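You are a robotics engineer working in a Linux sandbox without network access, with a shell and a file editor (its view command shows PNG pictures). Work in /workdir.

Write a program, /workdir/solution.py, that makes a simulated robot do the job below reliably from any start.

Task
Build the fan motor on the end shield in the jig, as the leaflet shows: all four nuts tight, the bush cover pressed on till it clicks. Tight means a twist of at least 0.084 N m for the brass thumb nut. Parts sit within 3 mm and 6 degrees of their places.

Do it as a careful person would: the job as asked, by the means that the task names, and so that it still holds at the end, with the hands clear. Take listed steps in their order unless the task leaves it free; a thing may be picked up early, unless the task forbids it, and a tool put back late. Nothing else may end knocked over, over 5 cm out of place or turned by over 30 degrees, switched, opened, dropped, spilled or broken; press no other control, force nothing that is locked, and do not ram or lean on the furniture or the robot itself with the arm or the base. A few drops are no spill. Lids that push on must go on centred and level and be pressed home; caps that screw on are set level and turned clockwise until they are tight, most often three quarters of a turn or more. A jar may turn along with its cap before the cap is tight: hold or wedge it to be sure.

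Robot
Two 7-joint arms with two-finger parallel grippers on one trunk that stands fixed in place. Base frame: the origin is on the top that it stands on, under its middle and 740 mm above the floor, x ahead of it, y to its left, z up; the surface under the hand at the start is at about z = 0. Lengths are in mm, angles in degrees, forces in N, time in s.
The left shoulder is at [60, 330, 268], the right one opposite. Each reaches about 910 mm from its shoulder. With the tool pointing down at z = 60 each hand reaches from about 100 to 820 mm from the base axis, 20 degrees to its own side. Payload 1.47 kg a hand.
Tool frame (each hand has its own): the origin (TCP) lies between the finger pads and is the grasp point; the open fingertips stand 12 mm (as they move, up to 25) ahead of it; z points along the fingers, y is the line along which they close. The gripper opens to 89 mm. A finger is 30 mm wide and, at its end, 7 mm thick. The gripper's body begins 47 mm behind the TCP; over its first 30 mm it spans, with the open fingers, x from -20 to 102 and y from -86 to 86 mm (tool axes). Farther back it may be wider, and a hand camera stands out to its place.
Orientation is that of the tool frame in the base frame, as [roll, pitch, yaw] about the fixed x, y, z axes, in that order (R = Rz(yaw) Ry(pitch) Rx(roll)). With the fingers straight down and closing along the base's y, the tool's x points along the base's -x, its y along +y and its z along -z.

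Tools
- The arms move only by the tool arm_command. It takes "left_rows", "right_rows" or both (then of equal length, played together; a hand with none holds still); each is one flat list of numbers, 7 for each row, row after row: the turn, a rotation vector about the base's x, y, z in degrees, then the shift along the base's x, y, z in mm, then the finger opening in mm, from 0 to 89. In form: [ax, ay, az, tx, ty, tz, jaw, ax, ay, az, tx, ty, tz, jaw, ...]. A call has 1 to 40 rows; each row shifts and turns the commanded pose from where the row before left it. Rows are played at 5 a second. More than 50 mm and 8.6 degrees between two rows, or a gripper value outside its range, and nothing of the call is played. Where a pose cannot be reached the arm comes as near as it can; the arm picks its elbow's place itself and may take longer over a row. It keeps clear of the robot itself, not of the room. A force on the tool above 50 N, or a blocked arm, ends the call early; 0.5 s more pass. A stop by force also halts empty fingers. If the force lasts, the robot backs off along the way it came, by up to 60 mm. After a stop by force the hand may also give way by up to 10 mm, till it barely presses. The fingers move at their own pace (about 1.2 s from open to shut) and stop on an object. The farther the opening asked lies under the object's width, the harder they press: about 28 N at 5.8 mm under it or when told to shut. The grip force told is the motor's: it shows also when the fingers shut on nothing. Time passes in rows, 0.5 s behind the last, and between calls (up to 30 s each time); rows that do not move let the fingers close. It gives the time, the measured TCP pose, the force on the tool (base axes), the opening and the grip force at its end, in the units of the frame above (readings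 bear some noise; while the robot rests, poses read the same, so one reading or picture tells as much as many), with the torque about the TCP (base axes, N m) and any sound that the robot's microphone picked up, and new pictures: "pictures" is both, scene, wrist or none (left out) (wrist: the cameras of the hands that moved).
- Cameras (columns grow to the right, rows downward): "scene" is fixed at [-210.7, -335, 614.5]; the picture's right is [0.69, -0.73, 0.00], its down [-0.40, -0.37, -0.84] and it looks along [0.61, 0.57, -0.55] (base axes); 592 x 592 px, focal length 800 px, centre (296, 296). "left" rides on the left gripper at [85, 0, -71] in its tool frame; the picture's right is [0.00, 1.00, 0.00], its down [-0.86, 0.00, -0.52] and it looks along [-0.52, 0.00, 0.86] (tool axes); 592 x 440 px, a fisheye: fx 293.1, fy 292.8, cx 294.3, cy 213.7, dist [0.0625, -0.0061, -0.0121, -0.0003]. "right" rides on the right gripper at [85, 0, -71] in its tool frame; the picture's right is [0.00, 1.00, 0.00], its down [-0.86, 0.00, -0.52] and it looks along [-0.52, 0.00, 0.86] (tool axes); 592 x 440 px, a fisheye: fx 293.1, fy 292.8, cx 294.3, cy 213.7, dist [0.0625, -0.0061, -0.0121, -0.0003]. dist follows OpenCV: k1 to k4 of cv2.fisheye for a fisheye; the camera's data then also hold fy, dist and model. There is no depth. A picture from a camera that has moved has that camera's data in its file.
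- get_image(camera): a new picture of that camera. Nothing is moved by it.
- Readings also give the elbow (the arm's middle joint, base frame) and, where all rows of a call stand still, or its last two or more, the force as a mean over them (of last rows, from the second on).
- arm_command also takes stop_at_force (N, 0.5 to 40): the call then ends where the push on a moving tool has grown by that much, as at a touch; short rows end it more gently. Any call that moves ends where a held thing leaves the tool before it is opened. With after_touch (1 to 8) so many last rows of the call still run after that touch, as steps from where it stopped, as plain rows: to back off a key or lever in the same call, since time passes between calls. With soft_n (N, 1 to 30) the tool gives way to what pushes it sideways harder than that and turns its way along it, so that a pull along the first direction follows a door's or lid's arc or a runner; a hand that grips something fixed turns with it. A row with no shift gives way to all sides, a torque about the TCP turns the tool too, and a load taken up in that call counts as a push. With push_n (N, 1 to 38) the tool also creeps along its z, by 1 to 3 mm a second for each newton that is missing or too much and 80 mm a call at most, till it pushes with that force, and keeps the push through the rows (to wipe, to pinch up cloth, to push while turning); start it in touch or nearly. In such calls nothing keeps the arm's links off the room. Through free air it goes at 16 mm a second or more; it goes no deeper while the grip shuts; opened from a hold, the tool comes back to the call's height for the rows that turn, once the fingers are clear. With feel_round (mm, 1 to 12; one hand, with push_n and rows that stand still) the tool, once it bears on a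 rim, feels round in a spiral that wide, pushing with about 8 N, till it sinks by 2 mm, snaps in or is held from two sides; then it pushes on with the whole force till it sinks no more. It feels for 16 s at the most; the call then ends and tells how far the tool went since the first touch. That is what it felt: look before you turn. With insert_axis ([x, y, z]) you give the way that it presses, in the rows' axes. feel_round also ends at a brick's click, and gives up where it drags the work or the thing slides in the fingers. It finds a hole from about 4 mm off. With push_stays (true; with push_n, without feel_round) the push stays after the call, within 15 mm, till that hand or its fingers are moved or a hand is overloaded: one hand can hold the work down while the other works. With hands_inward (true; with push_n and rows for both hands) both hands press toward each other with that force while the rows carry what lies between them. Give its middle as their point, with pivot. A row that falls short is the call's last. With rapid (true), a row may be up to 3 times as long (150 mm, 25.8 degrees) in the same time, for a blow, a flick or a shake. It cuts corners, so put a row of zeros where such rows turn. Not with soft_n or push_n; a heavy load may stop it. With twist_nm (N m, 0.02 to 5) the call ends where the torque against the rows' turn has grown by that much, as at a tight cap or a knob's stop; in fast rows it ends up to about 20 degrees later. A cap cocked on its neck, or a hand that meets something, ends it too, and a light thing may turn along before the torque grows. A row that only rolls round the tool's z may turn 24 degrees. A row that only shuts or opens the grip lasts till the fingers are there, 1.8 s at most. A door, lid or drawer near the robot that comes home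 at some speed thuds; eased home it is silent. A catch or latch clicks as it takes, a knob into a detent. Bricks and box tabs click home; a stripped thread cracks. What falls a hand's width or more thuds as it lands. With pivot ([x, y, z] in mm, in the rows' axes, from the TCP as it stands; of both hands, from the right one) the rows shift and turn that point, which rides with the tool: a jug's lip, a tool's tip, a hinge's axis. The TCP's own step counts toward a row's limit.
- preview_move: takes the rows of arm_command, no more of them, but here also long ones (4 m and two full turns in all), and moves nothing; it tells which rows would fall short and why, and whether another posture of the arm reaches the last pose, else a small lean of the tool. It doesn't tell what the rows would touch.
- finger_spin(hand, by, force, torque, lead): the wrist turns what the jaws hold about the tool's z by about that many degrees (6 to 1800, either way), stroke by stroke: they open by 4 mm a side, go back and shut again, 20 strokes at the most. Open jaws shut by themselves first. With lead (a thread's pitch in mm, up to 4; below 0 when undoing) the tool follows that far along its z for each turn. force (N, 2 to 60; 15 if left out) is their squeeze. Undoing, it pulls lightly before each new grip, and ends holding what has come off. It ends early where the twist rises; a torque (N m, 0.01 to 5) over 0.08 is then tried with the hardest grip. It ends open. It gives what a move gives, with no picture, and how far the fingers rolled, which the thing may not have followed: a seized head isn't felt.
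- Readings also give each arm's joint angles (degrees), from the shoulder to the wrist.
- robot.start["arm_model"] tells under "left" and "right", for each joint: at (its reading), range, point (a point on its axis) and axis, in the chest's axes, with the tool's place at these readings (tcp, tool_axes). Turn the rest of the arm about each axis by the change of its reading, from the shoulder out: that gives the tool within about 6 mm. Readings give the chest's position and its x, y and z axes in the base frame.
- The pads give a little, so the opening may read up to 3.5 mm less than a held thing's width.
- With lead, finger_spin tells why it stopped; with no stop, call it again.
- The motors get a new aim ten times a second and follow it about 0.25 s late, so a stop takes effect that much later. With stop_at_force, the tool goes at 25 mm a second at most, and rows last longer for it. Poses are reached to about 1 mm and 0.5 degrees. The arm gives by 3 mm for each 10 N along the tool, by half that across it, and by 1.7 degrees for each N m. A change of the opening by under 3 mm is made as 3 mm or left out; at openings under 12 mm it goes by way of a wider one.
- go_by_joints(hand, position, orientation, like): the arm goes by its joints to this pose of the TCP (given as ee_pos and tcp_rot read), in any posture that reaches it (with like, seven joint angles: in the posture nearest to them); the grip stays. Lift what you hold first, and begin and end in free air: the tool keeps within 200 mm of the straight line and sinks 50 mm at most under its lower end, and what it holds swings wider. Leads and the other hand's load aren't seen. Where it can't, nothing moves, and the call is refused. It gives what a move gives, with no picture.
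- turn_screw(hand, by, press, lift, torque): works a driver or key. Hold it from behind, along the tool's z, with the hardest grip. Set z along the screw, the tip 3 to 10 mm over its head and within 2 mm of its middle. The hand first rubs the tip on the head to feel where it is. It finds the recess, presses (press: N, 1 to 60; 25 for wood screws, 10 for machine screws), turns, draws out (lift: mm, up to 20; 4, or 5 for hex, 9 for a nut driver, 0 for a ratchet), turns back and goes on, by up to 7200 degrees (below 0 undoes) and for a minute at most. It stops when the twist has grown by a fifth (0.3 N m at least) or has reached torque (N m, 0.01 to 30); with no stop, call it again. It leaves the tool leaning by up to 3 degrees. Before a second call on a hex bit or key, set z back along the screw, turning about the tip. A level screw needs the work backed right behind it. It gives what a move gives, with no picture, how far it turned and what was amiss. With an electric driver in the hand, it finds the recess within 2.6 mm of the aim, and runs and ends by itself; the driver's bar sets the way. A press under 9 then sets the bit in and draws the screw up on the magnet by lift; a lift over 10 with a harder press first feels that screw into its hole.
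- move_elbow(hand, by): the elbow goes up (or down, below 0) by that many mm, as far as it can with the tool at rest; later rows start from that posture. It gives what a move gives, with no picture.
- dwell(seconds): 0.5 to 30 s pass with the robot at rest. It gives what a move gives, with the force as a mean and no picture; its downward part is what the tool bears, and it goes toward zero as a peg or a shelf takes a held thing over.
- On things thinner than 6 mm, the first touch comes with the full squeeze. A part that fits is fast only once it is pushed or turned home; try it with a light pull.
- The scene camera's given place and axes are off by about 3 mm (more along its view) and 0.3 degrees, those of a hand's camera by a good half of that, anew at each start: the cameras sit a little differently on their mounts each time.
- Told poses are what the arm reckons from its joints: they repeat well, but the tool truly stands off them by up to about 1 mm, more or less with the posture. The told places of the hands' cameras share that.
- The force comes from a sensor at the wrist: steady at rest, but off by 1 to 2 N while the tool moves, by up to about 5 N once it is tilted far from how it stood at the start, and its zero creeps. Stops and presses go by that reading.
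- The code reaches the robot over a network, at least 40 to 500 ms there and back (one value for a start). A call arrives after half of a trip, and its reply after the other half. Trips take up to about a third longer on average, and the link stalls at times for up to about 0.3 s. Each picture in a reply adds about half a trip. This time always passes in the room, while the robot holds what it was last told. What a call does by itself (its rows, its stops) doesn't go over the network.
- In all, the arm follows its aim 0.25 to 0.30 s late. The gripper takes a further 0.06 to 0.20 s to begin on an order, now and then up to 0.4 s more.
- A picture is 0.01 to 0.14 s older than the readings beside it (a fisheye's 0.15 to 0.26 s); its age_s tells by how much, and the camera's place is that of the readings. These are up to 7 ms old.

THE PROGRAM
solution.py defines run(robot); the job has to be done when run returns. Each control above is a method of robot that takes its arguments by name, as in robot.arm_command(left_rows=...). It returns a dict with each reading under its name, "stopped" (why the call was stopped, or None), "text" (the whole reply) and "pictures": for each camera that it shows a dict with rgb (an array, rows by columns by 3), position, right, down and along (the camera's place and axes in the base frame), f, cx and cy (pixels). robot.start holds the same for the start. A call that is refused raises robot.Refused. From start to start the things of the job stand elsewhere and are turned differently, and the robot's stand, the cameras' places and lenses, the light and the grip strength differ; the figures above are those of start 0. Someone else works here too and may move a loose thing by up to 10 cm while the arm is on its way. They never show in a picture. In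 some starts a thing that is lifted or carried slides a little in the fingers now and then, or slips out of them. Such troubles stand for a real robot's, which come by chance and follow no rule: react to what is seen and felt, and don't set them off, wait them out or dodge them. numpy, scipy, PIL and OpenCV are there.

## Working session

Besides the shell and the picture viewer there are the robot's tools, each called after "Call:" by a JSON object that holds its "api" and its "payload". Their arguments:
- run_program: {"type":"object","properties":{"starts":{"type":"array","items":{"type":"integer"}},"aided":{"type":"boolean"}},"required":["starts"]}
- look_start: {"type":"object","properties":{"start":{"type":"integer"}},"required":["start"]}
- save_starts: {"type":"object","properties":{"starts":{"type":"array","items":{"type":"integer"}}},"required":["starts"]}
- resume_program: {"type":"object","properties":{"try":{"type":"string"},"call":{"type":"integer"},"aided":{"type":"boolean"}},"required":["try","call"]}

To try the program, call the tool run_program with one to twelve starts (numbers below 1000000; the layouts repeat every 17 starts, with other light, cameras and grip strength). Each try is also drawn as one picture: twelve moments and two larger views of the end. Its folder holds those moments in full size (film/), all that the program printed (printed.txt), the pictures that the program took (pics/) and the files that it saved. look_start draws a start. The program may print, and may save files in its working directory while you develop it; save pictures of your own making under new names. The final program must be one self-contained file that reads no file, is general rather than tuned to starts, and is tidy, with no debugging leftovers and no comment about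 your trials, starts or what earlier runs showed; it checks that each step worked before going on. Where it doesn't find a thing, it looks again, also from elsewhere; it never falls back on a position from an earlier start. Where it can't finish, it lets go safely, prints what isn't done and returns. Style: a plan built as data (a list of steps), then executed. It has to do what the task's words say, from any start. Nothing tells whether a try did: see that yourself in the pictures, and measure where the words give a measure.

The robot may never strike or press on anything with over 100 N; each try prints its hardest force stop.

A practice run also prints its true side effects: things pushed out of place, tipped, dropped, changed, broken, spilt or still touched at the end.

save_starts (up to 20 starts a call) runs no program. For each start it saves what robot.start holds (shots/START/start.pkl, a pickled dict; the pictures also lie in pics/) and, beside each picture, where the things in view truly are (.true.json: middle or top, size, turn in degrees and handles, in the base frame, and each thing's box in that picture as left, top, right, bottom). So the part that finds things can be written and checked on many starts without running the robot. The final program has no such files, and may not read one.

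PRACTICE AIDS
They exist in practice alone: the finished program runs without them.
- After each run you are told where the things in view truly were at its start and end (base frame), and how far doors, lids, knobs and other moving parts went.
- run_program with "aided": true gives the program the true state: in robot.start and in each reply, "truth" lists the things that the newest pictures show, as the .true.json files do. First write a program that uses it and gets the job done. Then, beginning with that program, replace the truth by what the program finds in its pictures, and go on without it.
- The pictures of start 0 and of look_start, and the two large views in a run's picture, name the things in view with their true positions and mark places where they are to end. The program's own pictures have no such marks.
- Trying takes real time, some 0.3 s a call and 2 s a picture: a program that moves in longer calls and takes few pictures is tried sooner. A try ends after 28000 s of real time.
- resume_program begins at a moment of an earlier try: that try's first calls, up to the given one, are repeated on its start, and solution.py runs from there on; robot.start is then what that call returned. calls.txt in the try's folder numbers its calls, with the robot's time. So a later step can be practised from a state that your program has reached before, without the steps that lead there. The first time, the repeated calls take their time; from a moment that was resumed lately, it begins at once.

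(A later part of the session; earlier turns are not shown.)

```bash
cd /workdir; cat src/a_geometry.py src/b_models.py
```

```text
"""Builds the fan motor on the end shield in the jig, step by step as the leaflet shows.

Lengths are in mm, angles in degrees, forces in N. A pose is a 4 x 4 matrix. The hand cameras
find the jig and the parts by matching their models; touch tells whether a part has gone home.
"""
from contextlib import suppress
from dataclasses import dataclass, replace
from functools import cached_property, lru_cache
from itertools import islice, pairwise, product
from operator import itemgetter

import cv2
import numpy as np
from numpy.linalg import inv, norm
from scipy.spatial.transform import Rotation, Slerp


class Trouble(Exception):
    """Something did not go as planned; the step may be tried again."""


class Impasse(Exception):
    """A part is lost, or it is in the motor but not home; the job cannot go on."""


# ---------------------------------------------------------------- poses and solids

def frame(shift=(0, 0, 0), turn=(0, 0, 0)):
    pose = np.eye(4)
    pose[:3, :3] = Rotation.from_rotvec(turn, degrees=True).as_matrix()
    pose[:3, 3] = shift
    return pose


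def raised(pose, height):
    return frame((0, 0, height)) @ pose


def hand_pose(point, facing, lean=0):
    """Fingers down, with the camera on the side of that bearing. A lean raises the camera."""
    return frame(point, (0, 0, facing)) @ frame(turn=(180, 0, 0)) @ frame(turn=(0, lean, 0))


def apply(pose, points):
    return np.asarray(points, float) @ pose[:3, :3].T + pose[:3, 3]


def unit(vector):
    return vector / np.maximum(norm(vector, axis=-1, keepdims=True), 1e-9)


def wrap(angle, period=360):
    return (angle + period / 2) % period - period / 2


def bearing(vector):
    return np.degrees(np.arctan2(vector[1], vector[0]))


def heading(angle):
    return np.array([np.cos(np.radians(angle)), np.sin(np.radians(angle)), 0])


def corner(one, other, opposite):
    """The angle between two sides of a triangle."""
    return np.degrees(np.arccos(np.clip((one ** 2 + other ** 2 - opposite ** 2) / (2 * one * other), -1, 1)))


def apart(one, other):
    """The level distance between two poses."""
    return norm(one[:2, 3] - other[:2, 3])


def turn_between(one, other):
    return np.degrees(Rotation.from_matrix(one[:3, :3].T @ other[:3, :3]).magnitude())


def stride(one, other):
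    """About how far the outermost part of a hand goes from one pose to the other."""
    return norm(one[:3, 3] - other[:3, 3]) + 2 * turn_between(one, other)


def glide(poses, step):
    """The same way, in even steps of that length and 8 degrees at the most."""
    turns = Rotation.from_matrix([pose[:3, :3] for pose in poses])
    points = np.array([pose[:3, 3] for pose in poses])
    times = np.cumsum([0] + [max(norm(a[:3, 3] - b[:3, 3]) / step, turn_between(a, b) / 8, 1e-6)
                             for a, b in pairwise(poses)])
    ticks = np.linspace(0, times[-1], int(np.ceil(times[-1])) + 1)
    points = np.transpose([np.interp(ticks, times, axis) for axis in points.T])
    return list(map(frame, points, Slerp(times, turns)(ticks).as_rotvec(degrees=True)))


def line(start, end):
    return np.linspace(start, end, int(np.clip(norm(np.subtract(end, start)) / 1.5, 2, 30)) + 1)


@dataclass(frozen=True)
class Round:
    """A cylinder along z, maybe with a bore. One without height is only a ring to look for."""
    radius: float
    low: float
    high: float
    x: float = 0
    y: float = 0
    bore: float = 0

    def shifted(self, x, y, z):
        return replace(self, x=self.x + x, y=self.y + y, low=self.low + z, high=self.high + z)

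    def at(self, angle, radius, height):
        return np.stack(np.broadcast_arrays(self.x + radius * np.cos(angle),
                                            self.y + radius * np.sin(angle), height), -1)

    def edges(self, eye):
        rings = {(radius, height) for radius in (self.radius, self.bore) if radius
                 for height in (self.low, self.high)}
        edges = [self.at(np.linspace(0, 2 * np.pi, int(np.clip(4 * radius, 10, 60))), radius, height)
                 for radius, height in sorted(rings)]
        if self.high > self.low:
            way = eye[:2] - (self.x, self.y)
            spread = np.arccos(self.radius / max(norm(way), self.radius))
            for angle in np.arctan2(way[1], way[0]) + np.array([spread, -spread]):
                edges.append(line(self.at(angle, self.radius, self.low), self.at(angle, self.radius, self.high)))
        return edges

    def crossing(self, start, way, grow):
        """For which t the lines start + t * way enter and leave."""
        offset = start[..., :2] - (self.x, self.y)
        square = (way[..., :2] ** 2).sum(-1)
        middle = -(offset * way[..., :2]).sum(-1) / square
        half = np.sqrt(np.maximum(middle ** 2 - ((offset ** 2).sum(-1) - (self.radius + grow) ** 2) / square, 0))
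        low, high = ((level - start[..., 2]) / way[..., 2] for level in (self.low - grow, self.high + grow))
        half = half * (self.high > self.low)
        return np.maximum(middle - half, np.minimum(low, high)), np.minimum(middle + half, np.maximum(low, high))

    def distance(self, points):
        side = np.hypot(points[..., 0] - self.x, points[..., 1] - self.y) - self.radius
        end = np.maximum(self.low - points[..., 2], points[..., 2] - self.high)
        return np.hypot(np.maximum(side, 0), np.maximum(end, 0)) + np.minimum(np.maximum(side, end), 0)


@dataclass(frozen=True)
class Block:
    """A box, given by its range along each axis."""
    x: tuple
    y: tuple
    z: tuple

    def shifted(self, *by):
        return Block(*((low + shift, high + shift) for (low, high), shift in zip((self.x, self.y, self.z), by)))

    def edges(self, eye):
        corners = list(product(self.x, self.y, self.z))
        return [line(a, b) for a, b in product(corners, corners) if a < b and np.not_equal(a, b).sum() == 1]

    def crossing(self, start, way, grow):
        low, high = np.transpose([self.x, self.y, self.z])
        near, far = (low - grow - start) / way, (high + grow - start) / way
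        return np.minimum(near, far).max(-1), np.maximum(near, far).min(-1)

    def distance(self, points):
        low, high = np.transpose([self.x, self.y, self.z])
        beyond = np.maximum(low - points, points - high)
        return norm(np.maximum(beyond, 0), axis=-1) + np.minimum(beyond.max(-1), 0)


@lru_cache(maxsize=None)
def wireframe(shape):
    return np.vstack([edge[::2] for solid in shape for edge in solid.edges(np.array([1e4, 0, 0]))])


@dataclass(frozen=True, eq=False)
class Body:
    """A tuple of solids at a pose."""
    shape: tuple
    pose: np.ndarray

    def moved(self, by):
        return replace(self, pose=by @ self.pose)

    @cached_property
    def points(self):
        return apply(self.pose, wireframe(self.shape))

    @cached_property
    def bounds(self):
        return self.points.min(0), self.points.max(0)

    @property
    def middle(self):
        points = wireframe(self.shape)
        return apply(self.pose, (points.min(0) + points.max(0)) / 2)

    def outline(self, eye):
        """Points on the edges that face the eye, and the way that the edges run there."""
        edges = [apply(self.pose, edge) for solid in self.shape for edge in solid.edges(apply(inv(self.pose), eye))]
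        points = np.vstack([edge[1:-1] for edge in edges])
        tangents = unit(np.vstack([edge[2:] - edge[:-2] for edge in edges]))
        shown = ~self.hides(points, eye)
        return points[shown], tangents[shown]

    def distance(self, points):
        local = apply(inv(self.pose), points)
        return np.min([solid.distance(local) for solid in self.shape], axis=0)

    def clears(self, other, margin):
        for one, two in ((self, other), (other, self)):
            low, high = two.bounds[0] - margin, two.bounds[1] + margin
            if (one.bounds[0] > high).any() or (one.bounds[1] < low).any():
                return True
            near = one.points[((one.points > low) & (one.points < high)).all(1)]
            if len(near) and two.distance(near).min() < margin:
                return False
        return True

    def hides(self, points, eye, grow=-0.15):
        back = inv(self.pose)
        start = apply(back, points)
        way = apply(back, eye) - start
        way[abs(way) < 1e-6] = 1e-6
        hidden = np.zeros(start.shape[:-1], bool)
        for solid in self.shape:
            enter, leave = solid.crossing(start, way, grow)
            hidden |= (enter < leave) & (leave > 0) & (enter < 1)
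        return hidden


# ---------------------------------------------------------------- the hand, the bench and the parts

CAMERA = frame((85, 0, -70.5), (0, -31.15, 0)) @ frame(turn=(0, 0, 90))
WRIST_POINT = (0, 0, -247)
SHOULDER = (0, 0, 268)      # from an arm's base
UPPER_ARM, FOREARM, CRANK = 297.7, 351.2, 76
STUDS = ((-23, -23), (-23, 23), (23, 23), (23, -23))


def reach_of_tips(width):
    """How far the fingertips stand ahead of the TCP."""
    return np.sqrt(55 ** 2 - (width / 2 - 9) ** 2) - 30.04


@lru_cache(maxsize=None)
def hand_shape(width):
    half, tip = width / 2, reach_of_tips(width)
    knuckle = max(60, half + 42)
    finger = [((-15, 15), (half, half + 7), (tip - 40, tip)),
              ((-9, 9), (half, half + 13), (tip - 55, tip - 9)),
              ((-11, 11), (half, half + 26), (tip - 62, tip - 34)),
              ((-11, 11), (half, knuckle), (-80, tip - 50))]
    return (*(Block(x, side, z) for x, y, z in finger for side in (y, (-y[1], -y[0]))),
            Block((-21, 21), (-52, 52), (-80, -47)), Block((-38, 38), (-52, 52), (-165, -80)),
            Block((-55, -30), (-18, 18), (-123, -80)), Block((38, 112), (-17, 17), (-125, -78)),
            Round(50, -290, -165))


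ROBOT = (*(solid for y in (-330, 330) for solid in (Round(64, 0, 16, 60, y), Round(50, 0, 200, 60, y),
                                                    Round(62, 200, 340, 60, y),
                                                    Block((-30, 20), (y - 22, y + 22), (20, 75)))),
         Round(48, 0, 85), Block((-110, 73), (-27, 27), (85, 110)),
         *(Round(32, 110 + 50 * rung, 160 + 50 * rung, -10 - 15 * rung) for rung in range(10)))
JIG = (Block((-54.4, 74.4), (-69.4, 69.4), (0, 20)), Block((-41.6, 41.6), (-41.6, 41.6), (20, 28)),
       *(Round(3.5, 20, 20.5, x, y) for x in (-45, 65) for y in (-60, 60)))
REAR_SHIELD = (Block((35.3, 56.7), (-21.3, 21.3), (24, 34.5)), Round(11.4, 24, 29, bore=8.7),
               *(Round(5, 24, 40.7, x, y) for x, y in STUDS), *(Round(2, 40.7, 95, x, y) for x, y in STUDS))
SHAFT_TIP = (Round(3.8, 100, 124.1), Round(2.6, 125.5, 125.5), Round(2.8, 125.5, 125.5))
LONG_END = (Round(3.8, 55, 98.5),)
RACK = (Block((104, 136), (130, 306), (0, 8)), Round(5, 8, 25, 120, 165),
        Round(9, 8, 28, 120, 220), Round(9, 8, 28, 120, 275), Block((-2, 42), (238, 282), (0, 14)))
WALLS = (Block((435, 600), (-900, 900), (0, 900)), Block((-500, 600), (615, 800), (0, 900)),
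         Block((-500, 600), (-1000, -860), (0, 900)), Block((150, 435), (-900, -650), (0, 130)))
BEYOND_BENCH = (Block((-900, -365), (-1200, 1200), (-5, 1)),)
LEAFLET = tuple(Block((10 * rung - 4, 196), (-211, 211), (20 * rung, 20 * rung + 20)) for rung in range(14))


@dataclass(frozen=True, eq=False)
class Part:
    name: str
    shape: tuple            # standing the right way up, with the middle of its foot at the origin
    tone: tuple             # against that of the bench mat
    grip: float             # the height of the fingertips over its foot
    symmetry: int = 0       # the least turn about z that leaves it the same; 0 if it is round
    reversible: bool = False

    @property
    def height(self):
        return max(wireframe(self.shape)[:, 2])

    @lru_cache(maxsize=None)
    def resting(self):
        """For each side that it may rest on, the ways in which it may be turned."""
        sides = [((0, 0, 0), range(0, self.symmetry or 1, 15))]
        if self.height > 10:
            sides.append(((0, 90, 0), range(0, 360, 10 if self.height > 50 else 20)))
        if self.symmetry == 180:
            sides.append(((90, 0, 0), range(0, 180, 15)))
        return [[Thing(self.shape, frame(turn=(0, 0, yaw)) @ frame(turn=tip), self).settled() for yaw in yaws]
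                for tip, yaws in sides]


@dataclass(frozen=True, eq=False)
class Thing(Body):
    part: Part
    ends_known: bool = False

    @property
    def upright(self):
        return self.pose[2, 2] > 0.7

    @property
    def lying(self):
        return abs(self.pose[2, 2]) <= 0.7

    @property
    def on_post(self):
        return self.upright and self.pose[2, 3] > 10

    def flipped(self):
        """The thing with its ends swapped."""
        middle = apply(self.pose, wireframe(self.shape[:1]).mean(0) * (0, 0, 1))
        return self.moved(frame(middle, (0, 0, 180) if self.lying else 180 * self.pose[:3, 0]) @ frame(-middle))

    def twins(self):
        """The thing in each pose that looks the same."""
        if not self.lying:
            return [replace(self, pose=self.pose @ frame(turn=(0, 0, yaw)))
                    for yaw in range(0, 360, self.part.symmetry or 15)]
        either_way = self.part.reversible or self.part is NUT and not self.ends_known
        return [self, self.flipped()] if either_way else [self]

    def settled(self):
        """The thing as it comes to rest on the bench."""
        axis = self.pose[:3, 2]
        normal = np.cross(axis, unit(axis * ((1, 1, 0) if self.lying else (0, 0, 1))))
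        turn = unit(normal) * np.degrees(np.arcsin(norm(normal)))
        thing = self.moved(frame(self.middle, turn) @ frame(-self.middle))
        return thing.moved(frame((0, 0, -thing.bounds[0][2])))


CAPACITOR = Part("capacitor", (Block((-7.5, 7.5), (-17.8, 17.8), (0, 26.5)),
                               *(Block((-0.4, 0.4), (y - 2.4, y + 2.4), (26.5, 31)) for y in (-10, 10))),
                 (-0.55, 0.18, 0.09), 15, 180)
BUSH = Part("bush", (Round(7.7, 0, 12.8, bore=4.8),), (-0.3, 0.42, -0.26), 6.5, reversible=True)
FELT = Part("felt ring", (Round(13.4, 0, 5.9, bore=8.8),), (0.4, 0.27, -0.05), -0.5, reversible=True)
STATOR = Part("stator", (Block((-29, 29), (-29, 29), (8.2, 32.2)), Round(24.5, 0, 40.7, bore=19.6),
                         *(Round(2.65, 32.2, 32.2, x, y) for x, y in STUDS)), (-0.45, 0.43, -0.04), 14, 90)
ROTOR = Part("rotor", (Round(15.2, 13.7, 37.6), Round(3.8, 0, 98.5)), (0, 0.17, 0.13), 80)
SPACER = Part("spacer", (Round(7.3, 0, 11.9, bore=4.6),), (-0.3, -0.08, 0.38), 3, reversible=True)
WASHER = Part("washer", (Round(10.5, 0, 3, bore=4.7),), (-0.1, 0.6, -0.05), -1, reversible=True)
FRONT_SHIELD = Part("front shield", (Block((-29, 29), (-29, 29), (17, 20.3)), Round(11.2, 20.3, 25, bore=9.2),
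                                     *(Round(5, 0, 17, x, y) for x, y in STUDS),
                                     *(Round(2.4, 20.3, 20.3, x, y) for x, y in STUDS)), (0.38, 0.19, 0.13), 13, 90)
NUT = Part("nut", (Round(6.3, 0, 17),), (-0.1, 0.3, -0.42), 7)
COVER = Part("cover", (Round(17, 0, 16.4, bore=5.1),), (-0.5, 0.18, 0.12), 8)
COLLAR = Part("collar", (Round(9, 0, 15.9, bore=4.5),), (0.48, 0.2, 0.09), 4, reversible=True)
RINGS_ON_POSTS = ((WASHER, (120, 165, 20)), (FELT, (120, 220, 20)), (FELT, (120, 275, 20)))
```

```bash
cd /workdir; cat src/c_vision.py
```

```text
# ---------------------------------------------------------------- pictures

TRIALS = np.random.default_rng(0).normal(size=(3000, 6)) * np.linspace(0, 1.3, 3000)[:, None] ** 0.5


def sample(image, pixels, blend=cv2.INTER_LINEAR):
    pixels = np.atleast_2d(pixels).astype(np.float32)
    grid = pixels.reshape(len(pixels), -1, 2)
    values = cv2.remap(image, grid, None, blend, borderMode=cv2.BORDER_REPLICATE)
    return values.reshape(pixels.shape[:-1] + image.shape[2:])


def tone(rgb):
    """Brightness, redness and blueness, all as logarithms."""
    logs = np.log(np.maximum(rgb, 0) + 6)
    return np.stack([logs.mean(-1), logs[..., 0] - logs[..., 1], logs[..., 2] - logs[..., 1]], -1)


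class View:
    """A hand camera's picture, and where it was taken from."""

    def __init__(self, picture, tool, width, mount):
        self.rgb = cv2.GaussianBlur(picture["rgb"].astype(np.float32), (0, 0), 0.7)
        self.focal = np.array([picture["f"], picture["fy"]])
        self.middle = np.array([picture["cx"], picture["cy"]])
        self.lens = np.polynomial.Polynomial([0, 1, *np.c_[np.zeros(4), picture["dist"]].ravel()])
        self.tool, self.width = tool, width
        self.pose = tool @ mount
        self.eye = self.pose[:3, 3]
        self.hand = Body(hand_shape(round(width)), tool)
        self.slopes = [cv2.Sobel(self.rgb, -1, *order, scale=1 / 8) for order in ((1, 0), (0, 1))]

    def project(self, points):
        local = apply(inv(self.pose), points)
        off_axis = np.minimum(np.arctan2(norm(local[..., :2], axis=-1), local[..., 2]), 1.3)
        return self.middle + self.focal * unit(local[..., :2]) * self.lens(off_axis)[..., None]

    def locate(self, pixels, height):
        """Where the rays of these pixels come down to that height."""
        flat = (pixels - self.middle) / self.focal
        angles = np.linspace(0, 1.3, 200)
        off_axis = np.interp(norm(flat, axis=-1, keepdims=True), self.lens(angles), angles)
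        ray = np.concatenate([unit(flat) * np.sin(off_axis), np.cos(off_axis)], -1) @ self.pose[:3, :3].T
        return self.eye + ray * (height - self.eye[2]) / np.minimum(ray[..., 2:], -0.05)

    def shows(self, points, blockers=(), margin=1.5):
        pixels = self.project(points)
        shown = (pixels > 3).all(-1) & (pixels < np.array(self.rgb.shape[1::-1]) - 4).all(-1)
        shown &= norm((pixels - self.middle) / self.focal, axis=-1) < 1.12
        for blocker in blockers:
            shown[shown] = ~blocker.hides(points[shown], self.eye, margin)
        return shown

    @cached_property
    def ground(self):
        """The point of the bench behind every other pixel."""
        rows, columns = np.mgrid[:self.rgb.shape[0]:2, :self.rgb.shape[1]:2]
        return self.locate(np.dstack([columns, rows]) + 0.5, 0)

    def open_ground(self, known):
        """Marks the pixels that show the bench, or something on it other than the known bodies."""
        shown = self.shows(self.ground, [self.hand, *known], 3) & (norm(self.ground - self.eye, axis=-1) < 750)
        return cv2.resize(shown.astype(np.float32), self.rgb.shape[1::-1], interpolation=cv2.INTER_NEAREST)

    def mat_tone(self, ground):
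        away = norm(self.ground - self.tool[:3, 3] * (1, 1, 0), axis=-1) + 1e4 * (ground[::2, ::2] == 0)
        return np.median(tone(self.rgb[::2, ::2][away <= max(250, np.percentile(away, 1))]), axis=0)

    def edges_near(self, pixels, normals, reach):
        """How strong an edge runs across each normal, in half pixels from -reach to reach."""
        spots = pixels[:, None] + np.arange(-reach, reach + 0.1, 0.5)[:, None] * normals[:, None]
        across, down = (sample(slope, spots, cv2.INTER_CUBIC) for slope in self.slopes)
        x, y = normals.T[..., None, None]
        return np.maximum(norm(across * x + down * y, axis=-1) - 0.5 * norm(down * x - across * y, axis=-1), 0)

    def fit(self, body, spread, blockers=(), axes=np.eye(4)):
        """Lays a body's edges on those of the picture. The spread tells how far it may be off along
        and about the axes. Returns the body where it is seen, and the share of its edges found."""
        about = axes.copy()
        about[:3, 3] = body.middle
        spread, state = np.array(spread, float), np.zeros(6)

        def guess():
            return body.moved(about @ frame(*np.reshape(state * spread, (2, 3))) @ inv(about))

        for reach in (None, 2.5, 2, 1.5, 1.5):
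            points, tangents = guess().outline(self.eye)
            shown = self.shows(points, blockers)
            if shown.sum() < 12:
                return body, 0
            points, tangents = points[shown], tangents[shown]
            pixels = self.project(points)
            normals = unit(self.project(points + 0.1 * tangents) - pixels)[:, ::-1] * (-1, 1)
            pull = np.stack([10 * ((self.project(points + 0.1 * axis) - pixels) * normals).sum(1)
                             for axis in about[:3, :3].T], 1)
            effect = np.c_[pull, np.radians(np.cross(apply(inv(about), points), pull))] * spread
            if reach is None:
                state = self.rough_fit(pixels, normals, effect)
                continue
            offset, trust = self.nearest_edges(pixels, normals, reach)
            step = np.zeros(6)
            for _ in range(6):
                miss = offset - effect @ step
                weight = 3 * trust / (1 + (miss / (0.35 * reach)) ** 2) ** 2
                step += np.linalg.solve(effect.T * weight @ effect + np.eye(6),
                                        effect.T @ (weight * miss) - state - step)
            state = state + step
        gaps = norm(pixels[:, None] - pixels, axis=-1) * norm(body.middle - self.eye) / self.focal[0]
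        crowding = np.exp(-(gaps / 0.9) ** 2).sum(1)
        return guess(), np.average(trust * (abs(offset - effect @ step) < 0.8), weights=1 / crowding)

    def rough_fit(self, pixels, normals, effect):
        reach = int(np.clip(3 * norm(effect, axis=1).max(), 3, 30))
        strength = self.edges_near(pixels, normals, reach)
        strength = (strength / (cv2.dilate(strength, np.ones((1, 9))) + 2)) ** 2
        places = np.clip(np.rint(2 * (TRIALS @ effect.T + reach)).astype(int), 0, 4 * reach)
        votes = strength[np.arange(len(pixels)), places].mean(1)
        return TRIALS[np.argmax(votes - 0.005 * (TRIALS ** 2 * effect.any(0)).sum(1))]

    def nearest_edges(self, pixels, normals, reach):
        strength = self.edges_near(pixels, normals, reach + 0.5)
        before, here, after = strength[:, :-2], strength[:, 1:-1], strength[:, 2:]
        offsets = np.arange(-reach, reach + 0.1, 0.5)
        peaks = here * (here >= before) * (here > after)
        best = np.arange(len(pixels)), np.argmax(peaks * np.exp(-(offsets / reach) ** 2), axis=1)
        between = 0.25 * (before - after)[best] / np.minimum((before + after - 2 * here)[best], -1e-6)
        return offsets[best[1]] + np.clip(between, -0.25, 0.25), peaks[best] ** 2 / (peaks[best] ** 2 + 9)


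class Search:
    """What a picture shows on the bench besides the known bodies."""

    def __init__(self, view, known):
        self.view = view
        self.ground = view.open_ground(known)
        self.mat = view.mat_tone(self.ground)
        bright, red, blue = np.moveaxis(tone(cv2.GaussianBlur(view.rgb, (0, 0), 0.6)) - self.mat, -1, 0)
        other = (np.hypot(red, blue) > 0.125) | (bright < -0.85) | (bright > 0.55)
        other = cv2.morphologyEx((other * self.ground).astype(np.uint8), cv2.MORPH_CLOSE, np.ones((2, 2)))
        outlines = cv2.findContours(other, cv2.RETR_EXTERNAL, cv2.CHAIN_APPROX_NONE)[0]
        self.things = cv2.drawContours(other, outlines, -1, 1, cv2.FILLED) * self.ground

    def blobs(self):
        """The middle and the half width, in pixels, of each thick spot."""
        depth = cv2.GaussianBlur(cv2.distanceTransform(self.things.astype(np.uint8), cv2.DIST_L2, 5), (0, 0), 1)
        while depth.max() > 1.6:
            row, column = np.unravel_index(depth.argmax(), depth.shape)
            yield np.array([column, row]), depth[row, column]
            cv2.circle(depth, (int(column), int(row)), int(1.4 * depth[row, column] + 2), 0, cv2.FILLED)

    def match(self, body, slack):
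        """Slides a body's picture by up to slack pixels. Returns how well its top covers a thing with
        nothing round it, the body at that place, and the tone that it covers. Sides are left out, as
        they mirror the mat."""
        solids = [apply(body.pose, wireframe((solid,))) for solid in body.shape]
        pixels = self.view.project(np.vstack(solids))
        corner = np.floor(pixels.min(0)).astype(int) - 6
        size = np.ceil(pixels.max(0)).astype(int) + 7 - corner
        top, whole = np.zeros((2, *size[::-1]), np.float32)
        for points in solids:
            pixels = np.rint(self.view.project(points) - corner).astype(np.int32)
            high = points[:, 2] >= points[:, 2].max() - min(0.55 * np.ptp(points[:, 2]), 9)
            cv2.fillConvexPoly(top, cv2.convexHull(pixels[high]), 1)
            cv2.fillConvexPoly(whole, cv2.convexHull(pixels), 1)
        halo = cv2.dilate(whole, np.ones((9, 9))) - cv2.dilate(whole, np.ones((3, 3)))

        def cut(image, start, extent):
            return cv2.warpAffine(image, np.c_[np.eye(2), -start], tuple(map(int, extent)), flags=cv2.INTER_NEAREST)

        (covered, spilt), (seen, seen_round) = (
            [cv2.matchTemplate(cut(image, corner - slack, size + 2 * slack), mask, cv2.TM_CCORR) / mask.sum()
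             for mask in (top, halo)] for image in (self.things, self.ground))
        scores = covered / np.maximum(seen, 0.3) ** 0.7 - spilt / np.maximum(seen_round, 0.3)
        shift = np.array(np.unravel_index(scores.argmax(), scores.shape)[::-1]) - slack
        weight = top * cut(self.things, corner + shift, size) + 1e-6
        colour = np.tensordot(weight, cut(self.view.rgb, corner + shift, size), 2) / weight.sum()
        middle = body.middle
        place = self.view.locate(self.view.project(middle) + shift, middle[2])
        return scores.max(), body.moved(frame(place - middle)), tone(colour) - self.mat

    def likeness(self, thing, slack):
        score, thing, colour = self.match(thing, slack)
        return score * tone_likeness(colour, thing.part), thing

    def sees(self, thing):
        """The share of a thing that this picture shows."""
        return sample(self.ground, self.view.project(thing.points)).mean()

    def misses(self, thing):
        """Whether the picture shows that a thing is gone from its place."""
        if self.sees(thing) < 0.85:
            return False
        score, _, colour = self.match(thing, 6)
        return score < 0.15 or tone_likeness(colour, thing.part) < 0.07

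    def guesses(self, parts, known):
        """For each blob that is no known thing and each part that it may be, where that part would be."""
        view = self.view
        for pixel, half_width in self.blobs():
            if any(thing.hides(view.locate(pixel, 0), view.eye, 3) for thing in known):
                continue
            patch = cv2.getRectSubPix(view.rgb, (int(1.5 * half_width) + 1,) * 2, pixel.astype(float))
            colour = tone(patch.mean((0, 1))) - self.mat
            size = half_width * norm(view.locate(pixel, 15) - view.eye) / view.focal[0]
            for part in parts:
                expected = np.sort(np.ptp(wireframe(part.shape[:1]), axis=0)[:2])[0] / 2
                if not 0.45 < size / expected < 2.2 or tone_likeness(colour, part) < 0.1:
                    continue
                for ways in part.resting():
                    tries = [self.likeness(self.placed(thing, pixel), 2 + int(half_width / 2)) for thing in ways]
                    chosen = []
                    for score, thing in sorted(tries, key=itemgetter(0), reverse=True):
                        if score > 0.25 and all(turn_between(thing.pose, other) > 25 for other in chosen):
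                            chosen.append(thing.pose)
                            yield view.fit(thing, (2.5, 2.5, 0, 0, 0, 5), [view.hand])
                        if len(chosen) == (5 if part is ROTOR else 1):
                            break

    def placed(self, body, pixel):
        """The body with the top of its first solid at that pixel."""
        points = apply(body.pose, wireframe(body.shape[:1]))
        top = np.append(points[:, :2].mean(0), points[:, 2].max())
        return body.moved(frame(self.view.locate(pixel, top[2]) - top))


def tone_likeness(colour, part):
    return 1 / (1 + norm((colour - part.tone) / (1.1, 0.2, 0.22)) ** 4)


def identify(searches, wanted, known=()):
    """The new things that agree best with all these pictures, for as many wanted parts as are seen."""
    ranked = []
    for search in searches:
        for thing, share in search.guesses(dict.fromkeys(wanted), known):
            witnesses = [other for other in searches if other is search or other.sees(thing) > 0.85]
            score = np.average([other.likeness(thing, 3)[0] for other in witnesses],
                               weights=[norm(other.view.eye - thing.middle) ** -2 for other in witnesses])
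            usual = thing.part is ROTOR or thing.upright != (thing.part is NUT)
            nearness = 1 - norm(search.view.eye - thing.middle) / 3000
            ranked.append((score * (0.25 + share) * nearness * (1 if usual else 0.8), thing))
    wanted, found = list(wanted), []
    for score, thing in sorted(ranked, key=itemgetter(0), reverse=True):
        clear = all(min(other.distance(thing.middle), thing.distance(other.middle)) > 3 for other in (*known, *found))
        if score > 0.3 and thing.part in wanted and clear:
            wanted.remove(thing.part)
            found.append(thing)
    return found


def find_jig(views):
    """The jig's pose: the motor's axis, with x toward the capacitor's pocket."""
    fits = [(0, None)]
    for view in views:
        search = Search(view, [Body(ROBOT, np.eye(4))])
        for pixel, half_width in search.blobs():
            if not 40 < half_width * norm(view.locate(pixel, 20) - view.eye) / view.focal[0] < 90:
                continue
            jigs = [Body(JIG[:1], frame(turn=(0, 0, yaw))) for yaw in range(0, 90, 6)]
            score, jig, _ = max((search.match(search.placed(jig, pixel), 15) for jig in jigs), key=itemgetter(0))
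            for yaw in range(0, 360, 90) if score > 0.5 else ():
                pose = jig.pose @ frame((10, 0, 0), (0, 0, yaw)) @ frame((-10, 0, 0))
                body, share = view.fit(Body(JIG + REAR_SHIELD, pose), (5, 5, 0, 0, 0, 3), [view.hand])
                fits.append((share * search.sees(body), body.pose))
    share, pose = max(fits, key=itemgetter(0))
    return pose if share > 0.4 else None


def find_leaflet(views, jig):
    """The pose of the middle of the leaflet's lower edge, where its pale sheet meets the mat."""
    sheet = [(0.5 * z, y, z) for z in (3, 8) for y in range(-203, 204, 29)]
    sheet += [(0.5 * z, y, z) for z in (5, 15, 25) for y in (-205, 205)]
    mat = [(-4, y, 0) for y in range(-203, 204, 29)] + [(x, y, 0) for x in (0, 5, 10) for y in (-218, 218)]
    maps = []
    for view in views:
        search = Search(view, [Body(ROBOT, np.eye(4)), Body(JIG + RACK + WALLS, jig)])
        bright, red, _ = np.moveaxis(tone(view.rgb) - search.mat, -1, 0)
        pale = np.clip(np.minimum(bright / 0.4, red / 0.15), 0, 1) * 2 - 1
        maps.append(np.dstack([pale * search.ground, search.ground]).astype(np.float32))
    pose, score = jig, 0
    for grid in ((range(120, 290, 5), range(-200, 201, 40), range(-14, 15, 2)),
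                 (range(-6, 7, 2), range(-80, 81, 4), range(-2, 3))):
        poses = [pose @ frame((x, y, 0), (0, 0, yaw)) for x, y, yaw in product(*grid)]
        points = np.array([apply(option, sheet + mat) for option in poses])
        votes = sum(sample(image, view.project(points)) for view, image in zip(views, maps))
        scores = (votes[..., 0] / (votes[..., 1] + 0.3) * np.repeat([1, -1], [len(sheet), len(mat)])).mean(1)
        pose, score = poses[scores.argmax()], scores.max()
    return pose if score > 0.4 else None


def find_tip(view, jig, sway, blockers):
    """The shift from the motor's axis to the shaft's tip, which may lean that far aside."""
    blockers = [*blockers, Body((Round(4, 0, 108),), jig)]
    shifts = [(x, y, 0) for x, y in product(1.2 * np.arange(-3, 4), repeat=2) if np.hypot(x, y) < sway]
    fits = [view.fit(Body(SHAFT_TIP, frame(shift) @ jig), (0.8, 0.8, 0, 0, 0, 0), blockers) for shift in shifts]
    tip, _ = max(fits, key=lambda fit: fit[1] - 0.01 * apart(fit[0].pose, jig))
    return frame((tip.pose - jig)[:3, 3])


def examine(view, thing, expected):
    """Tries each way in which a thing may rest about there on a close picture, and favours the expected one.
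    Returns the thing as it is seen, and how well."""
    def refined(guess, favour):
        for spread in (3, 1):
            guess, share = view.fit(guess, (spread, spread, 0, 0, 0, 2 * spread), [view.hand])
        return guess, favour * share * ((2 + shading(view, guess)) / 3 if thing.part is NUT and share else 1)

    pixel = view.project(thing.middle)
    others = [thing, *(way.moved(frame(view.locate(pixel, way.middle[2]) - way.middle))
                       for ways in thing.part.resting() for way in ways)]
    tries = [refined(expected, 1.1), *(refined(other, 1) for other in others if not expected.on_post)]
    seen, score = max(tries, key=itemgetter(1))
    if seen.part is ROTOR and seen.lying:
        turned, turned_score = refined(seen.flipped(), 1)
        if shaft_share(view, turned) > shaft_share(view, seen) + 0.2:
            return turned, turned_score
    return seen, score


def shaft_share(view, rotor):
    """How much is seen of the long end of a rotor's shaft, which tells which way round it lies."""
    cage = Body(rotor.shape[:1], rotor.pose)
    return view.fit(Body(LONG_END, rotor.pose), (0.5, 0.5, 0, 0, 0, 1), [view.hand, cage])[1]


def shading(view, nut):
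    """How well the bright spots on a nut are those that face up; its other faces mirror the dark mat."""
    pixels = view.project(nut.points)
    pixels = np.dstack(np.meshgrid(*np.linspace(pixels.min(0), pixels.max(0), 30).T)).reshape(-1, 2)
    rays = view.locate(pixels, 0) - view.eye
    enter, leave = nut.shape[0].crossing(apply(inv(nut.pose), view.eye), rays @ nut.pose[:3, :3], -0.5)
    points = (view.eye + rays * enter[:, None])[enter < leave]
    upward = nut.distance(points + (0, 0, 0.05)) - nut.distance(points)
    return np.corrcoef(upward, tone(sample(view.rgb, pixels[enter < leave]))[:, 0])[0, 1]


def hollowness(view, nut):
    """How much darker than the rest of it the middle of the end is that is taken for a nut's top."""
    nut, _ = view.fit(nut, (0.7, 0.7, 0, 0, 0, 2), [view.hand])
    x, y = np.mgrid[-4.5:4.6:0.5, -4.5:4.6:0.5].reshape(2, -1)
    x, y = x[np.hypot(x, y) < 4.6], y[np.hypot(x, y) < 4.6]
    bright = tone(sample(view.rgb, view.project(apply(nut.pose, np.c_[x, y, 0 * x + nut.part.height]))))[:, 0]
    return np.median(bright) - np.percentile(bright[np.hypot(x, y) < 2.6], 15)


def stands_upright(view, bush):
    """Whether a bush in the fingers shows its top: brighter all round than the bore within it."""
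    bush, _ = view.fit(bush, (0.7, 0.3, 2.5, 0, 0, 0), [view.hand], view.tool)
    circles = [[radius * heading(angle) + (0, 0, BUSH.height) for angle in range(0, 360, 15)] for radius in (6.2, 2.5)]
    rim, bore = tone(sample(view.rgb, view.project(apply(bush.pose, np.array(circles)))))[..., 0]
    return np.percentile(rim, 15) > np.median(bore)
```

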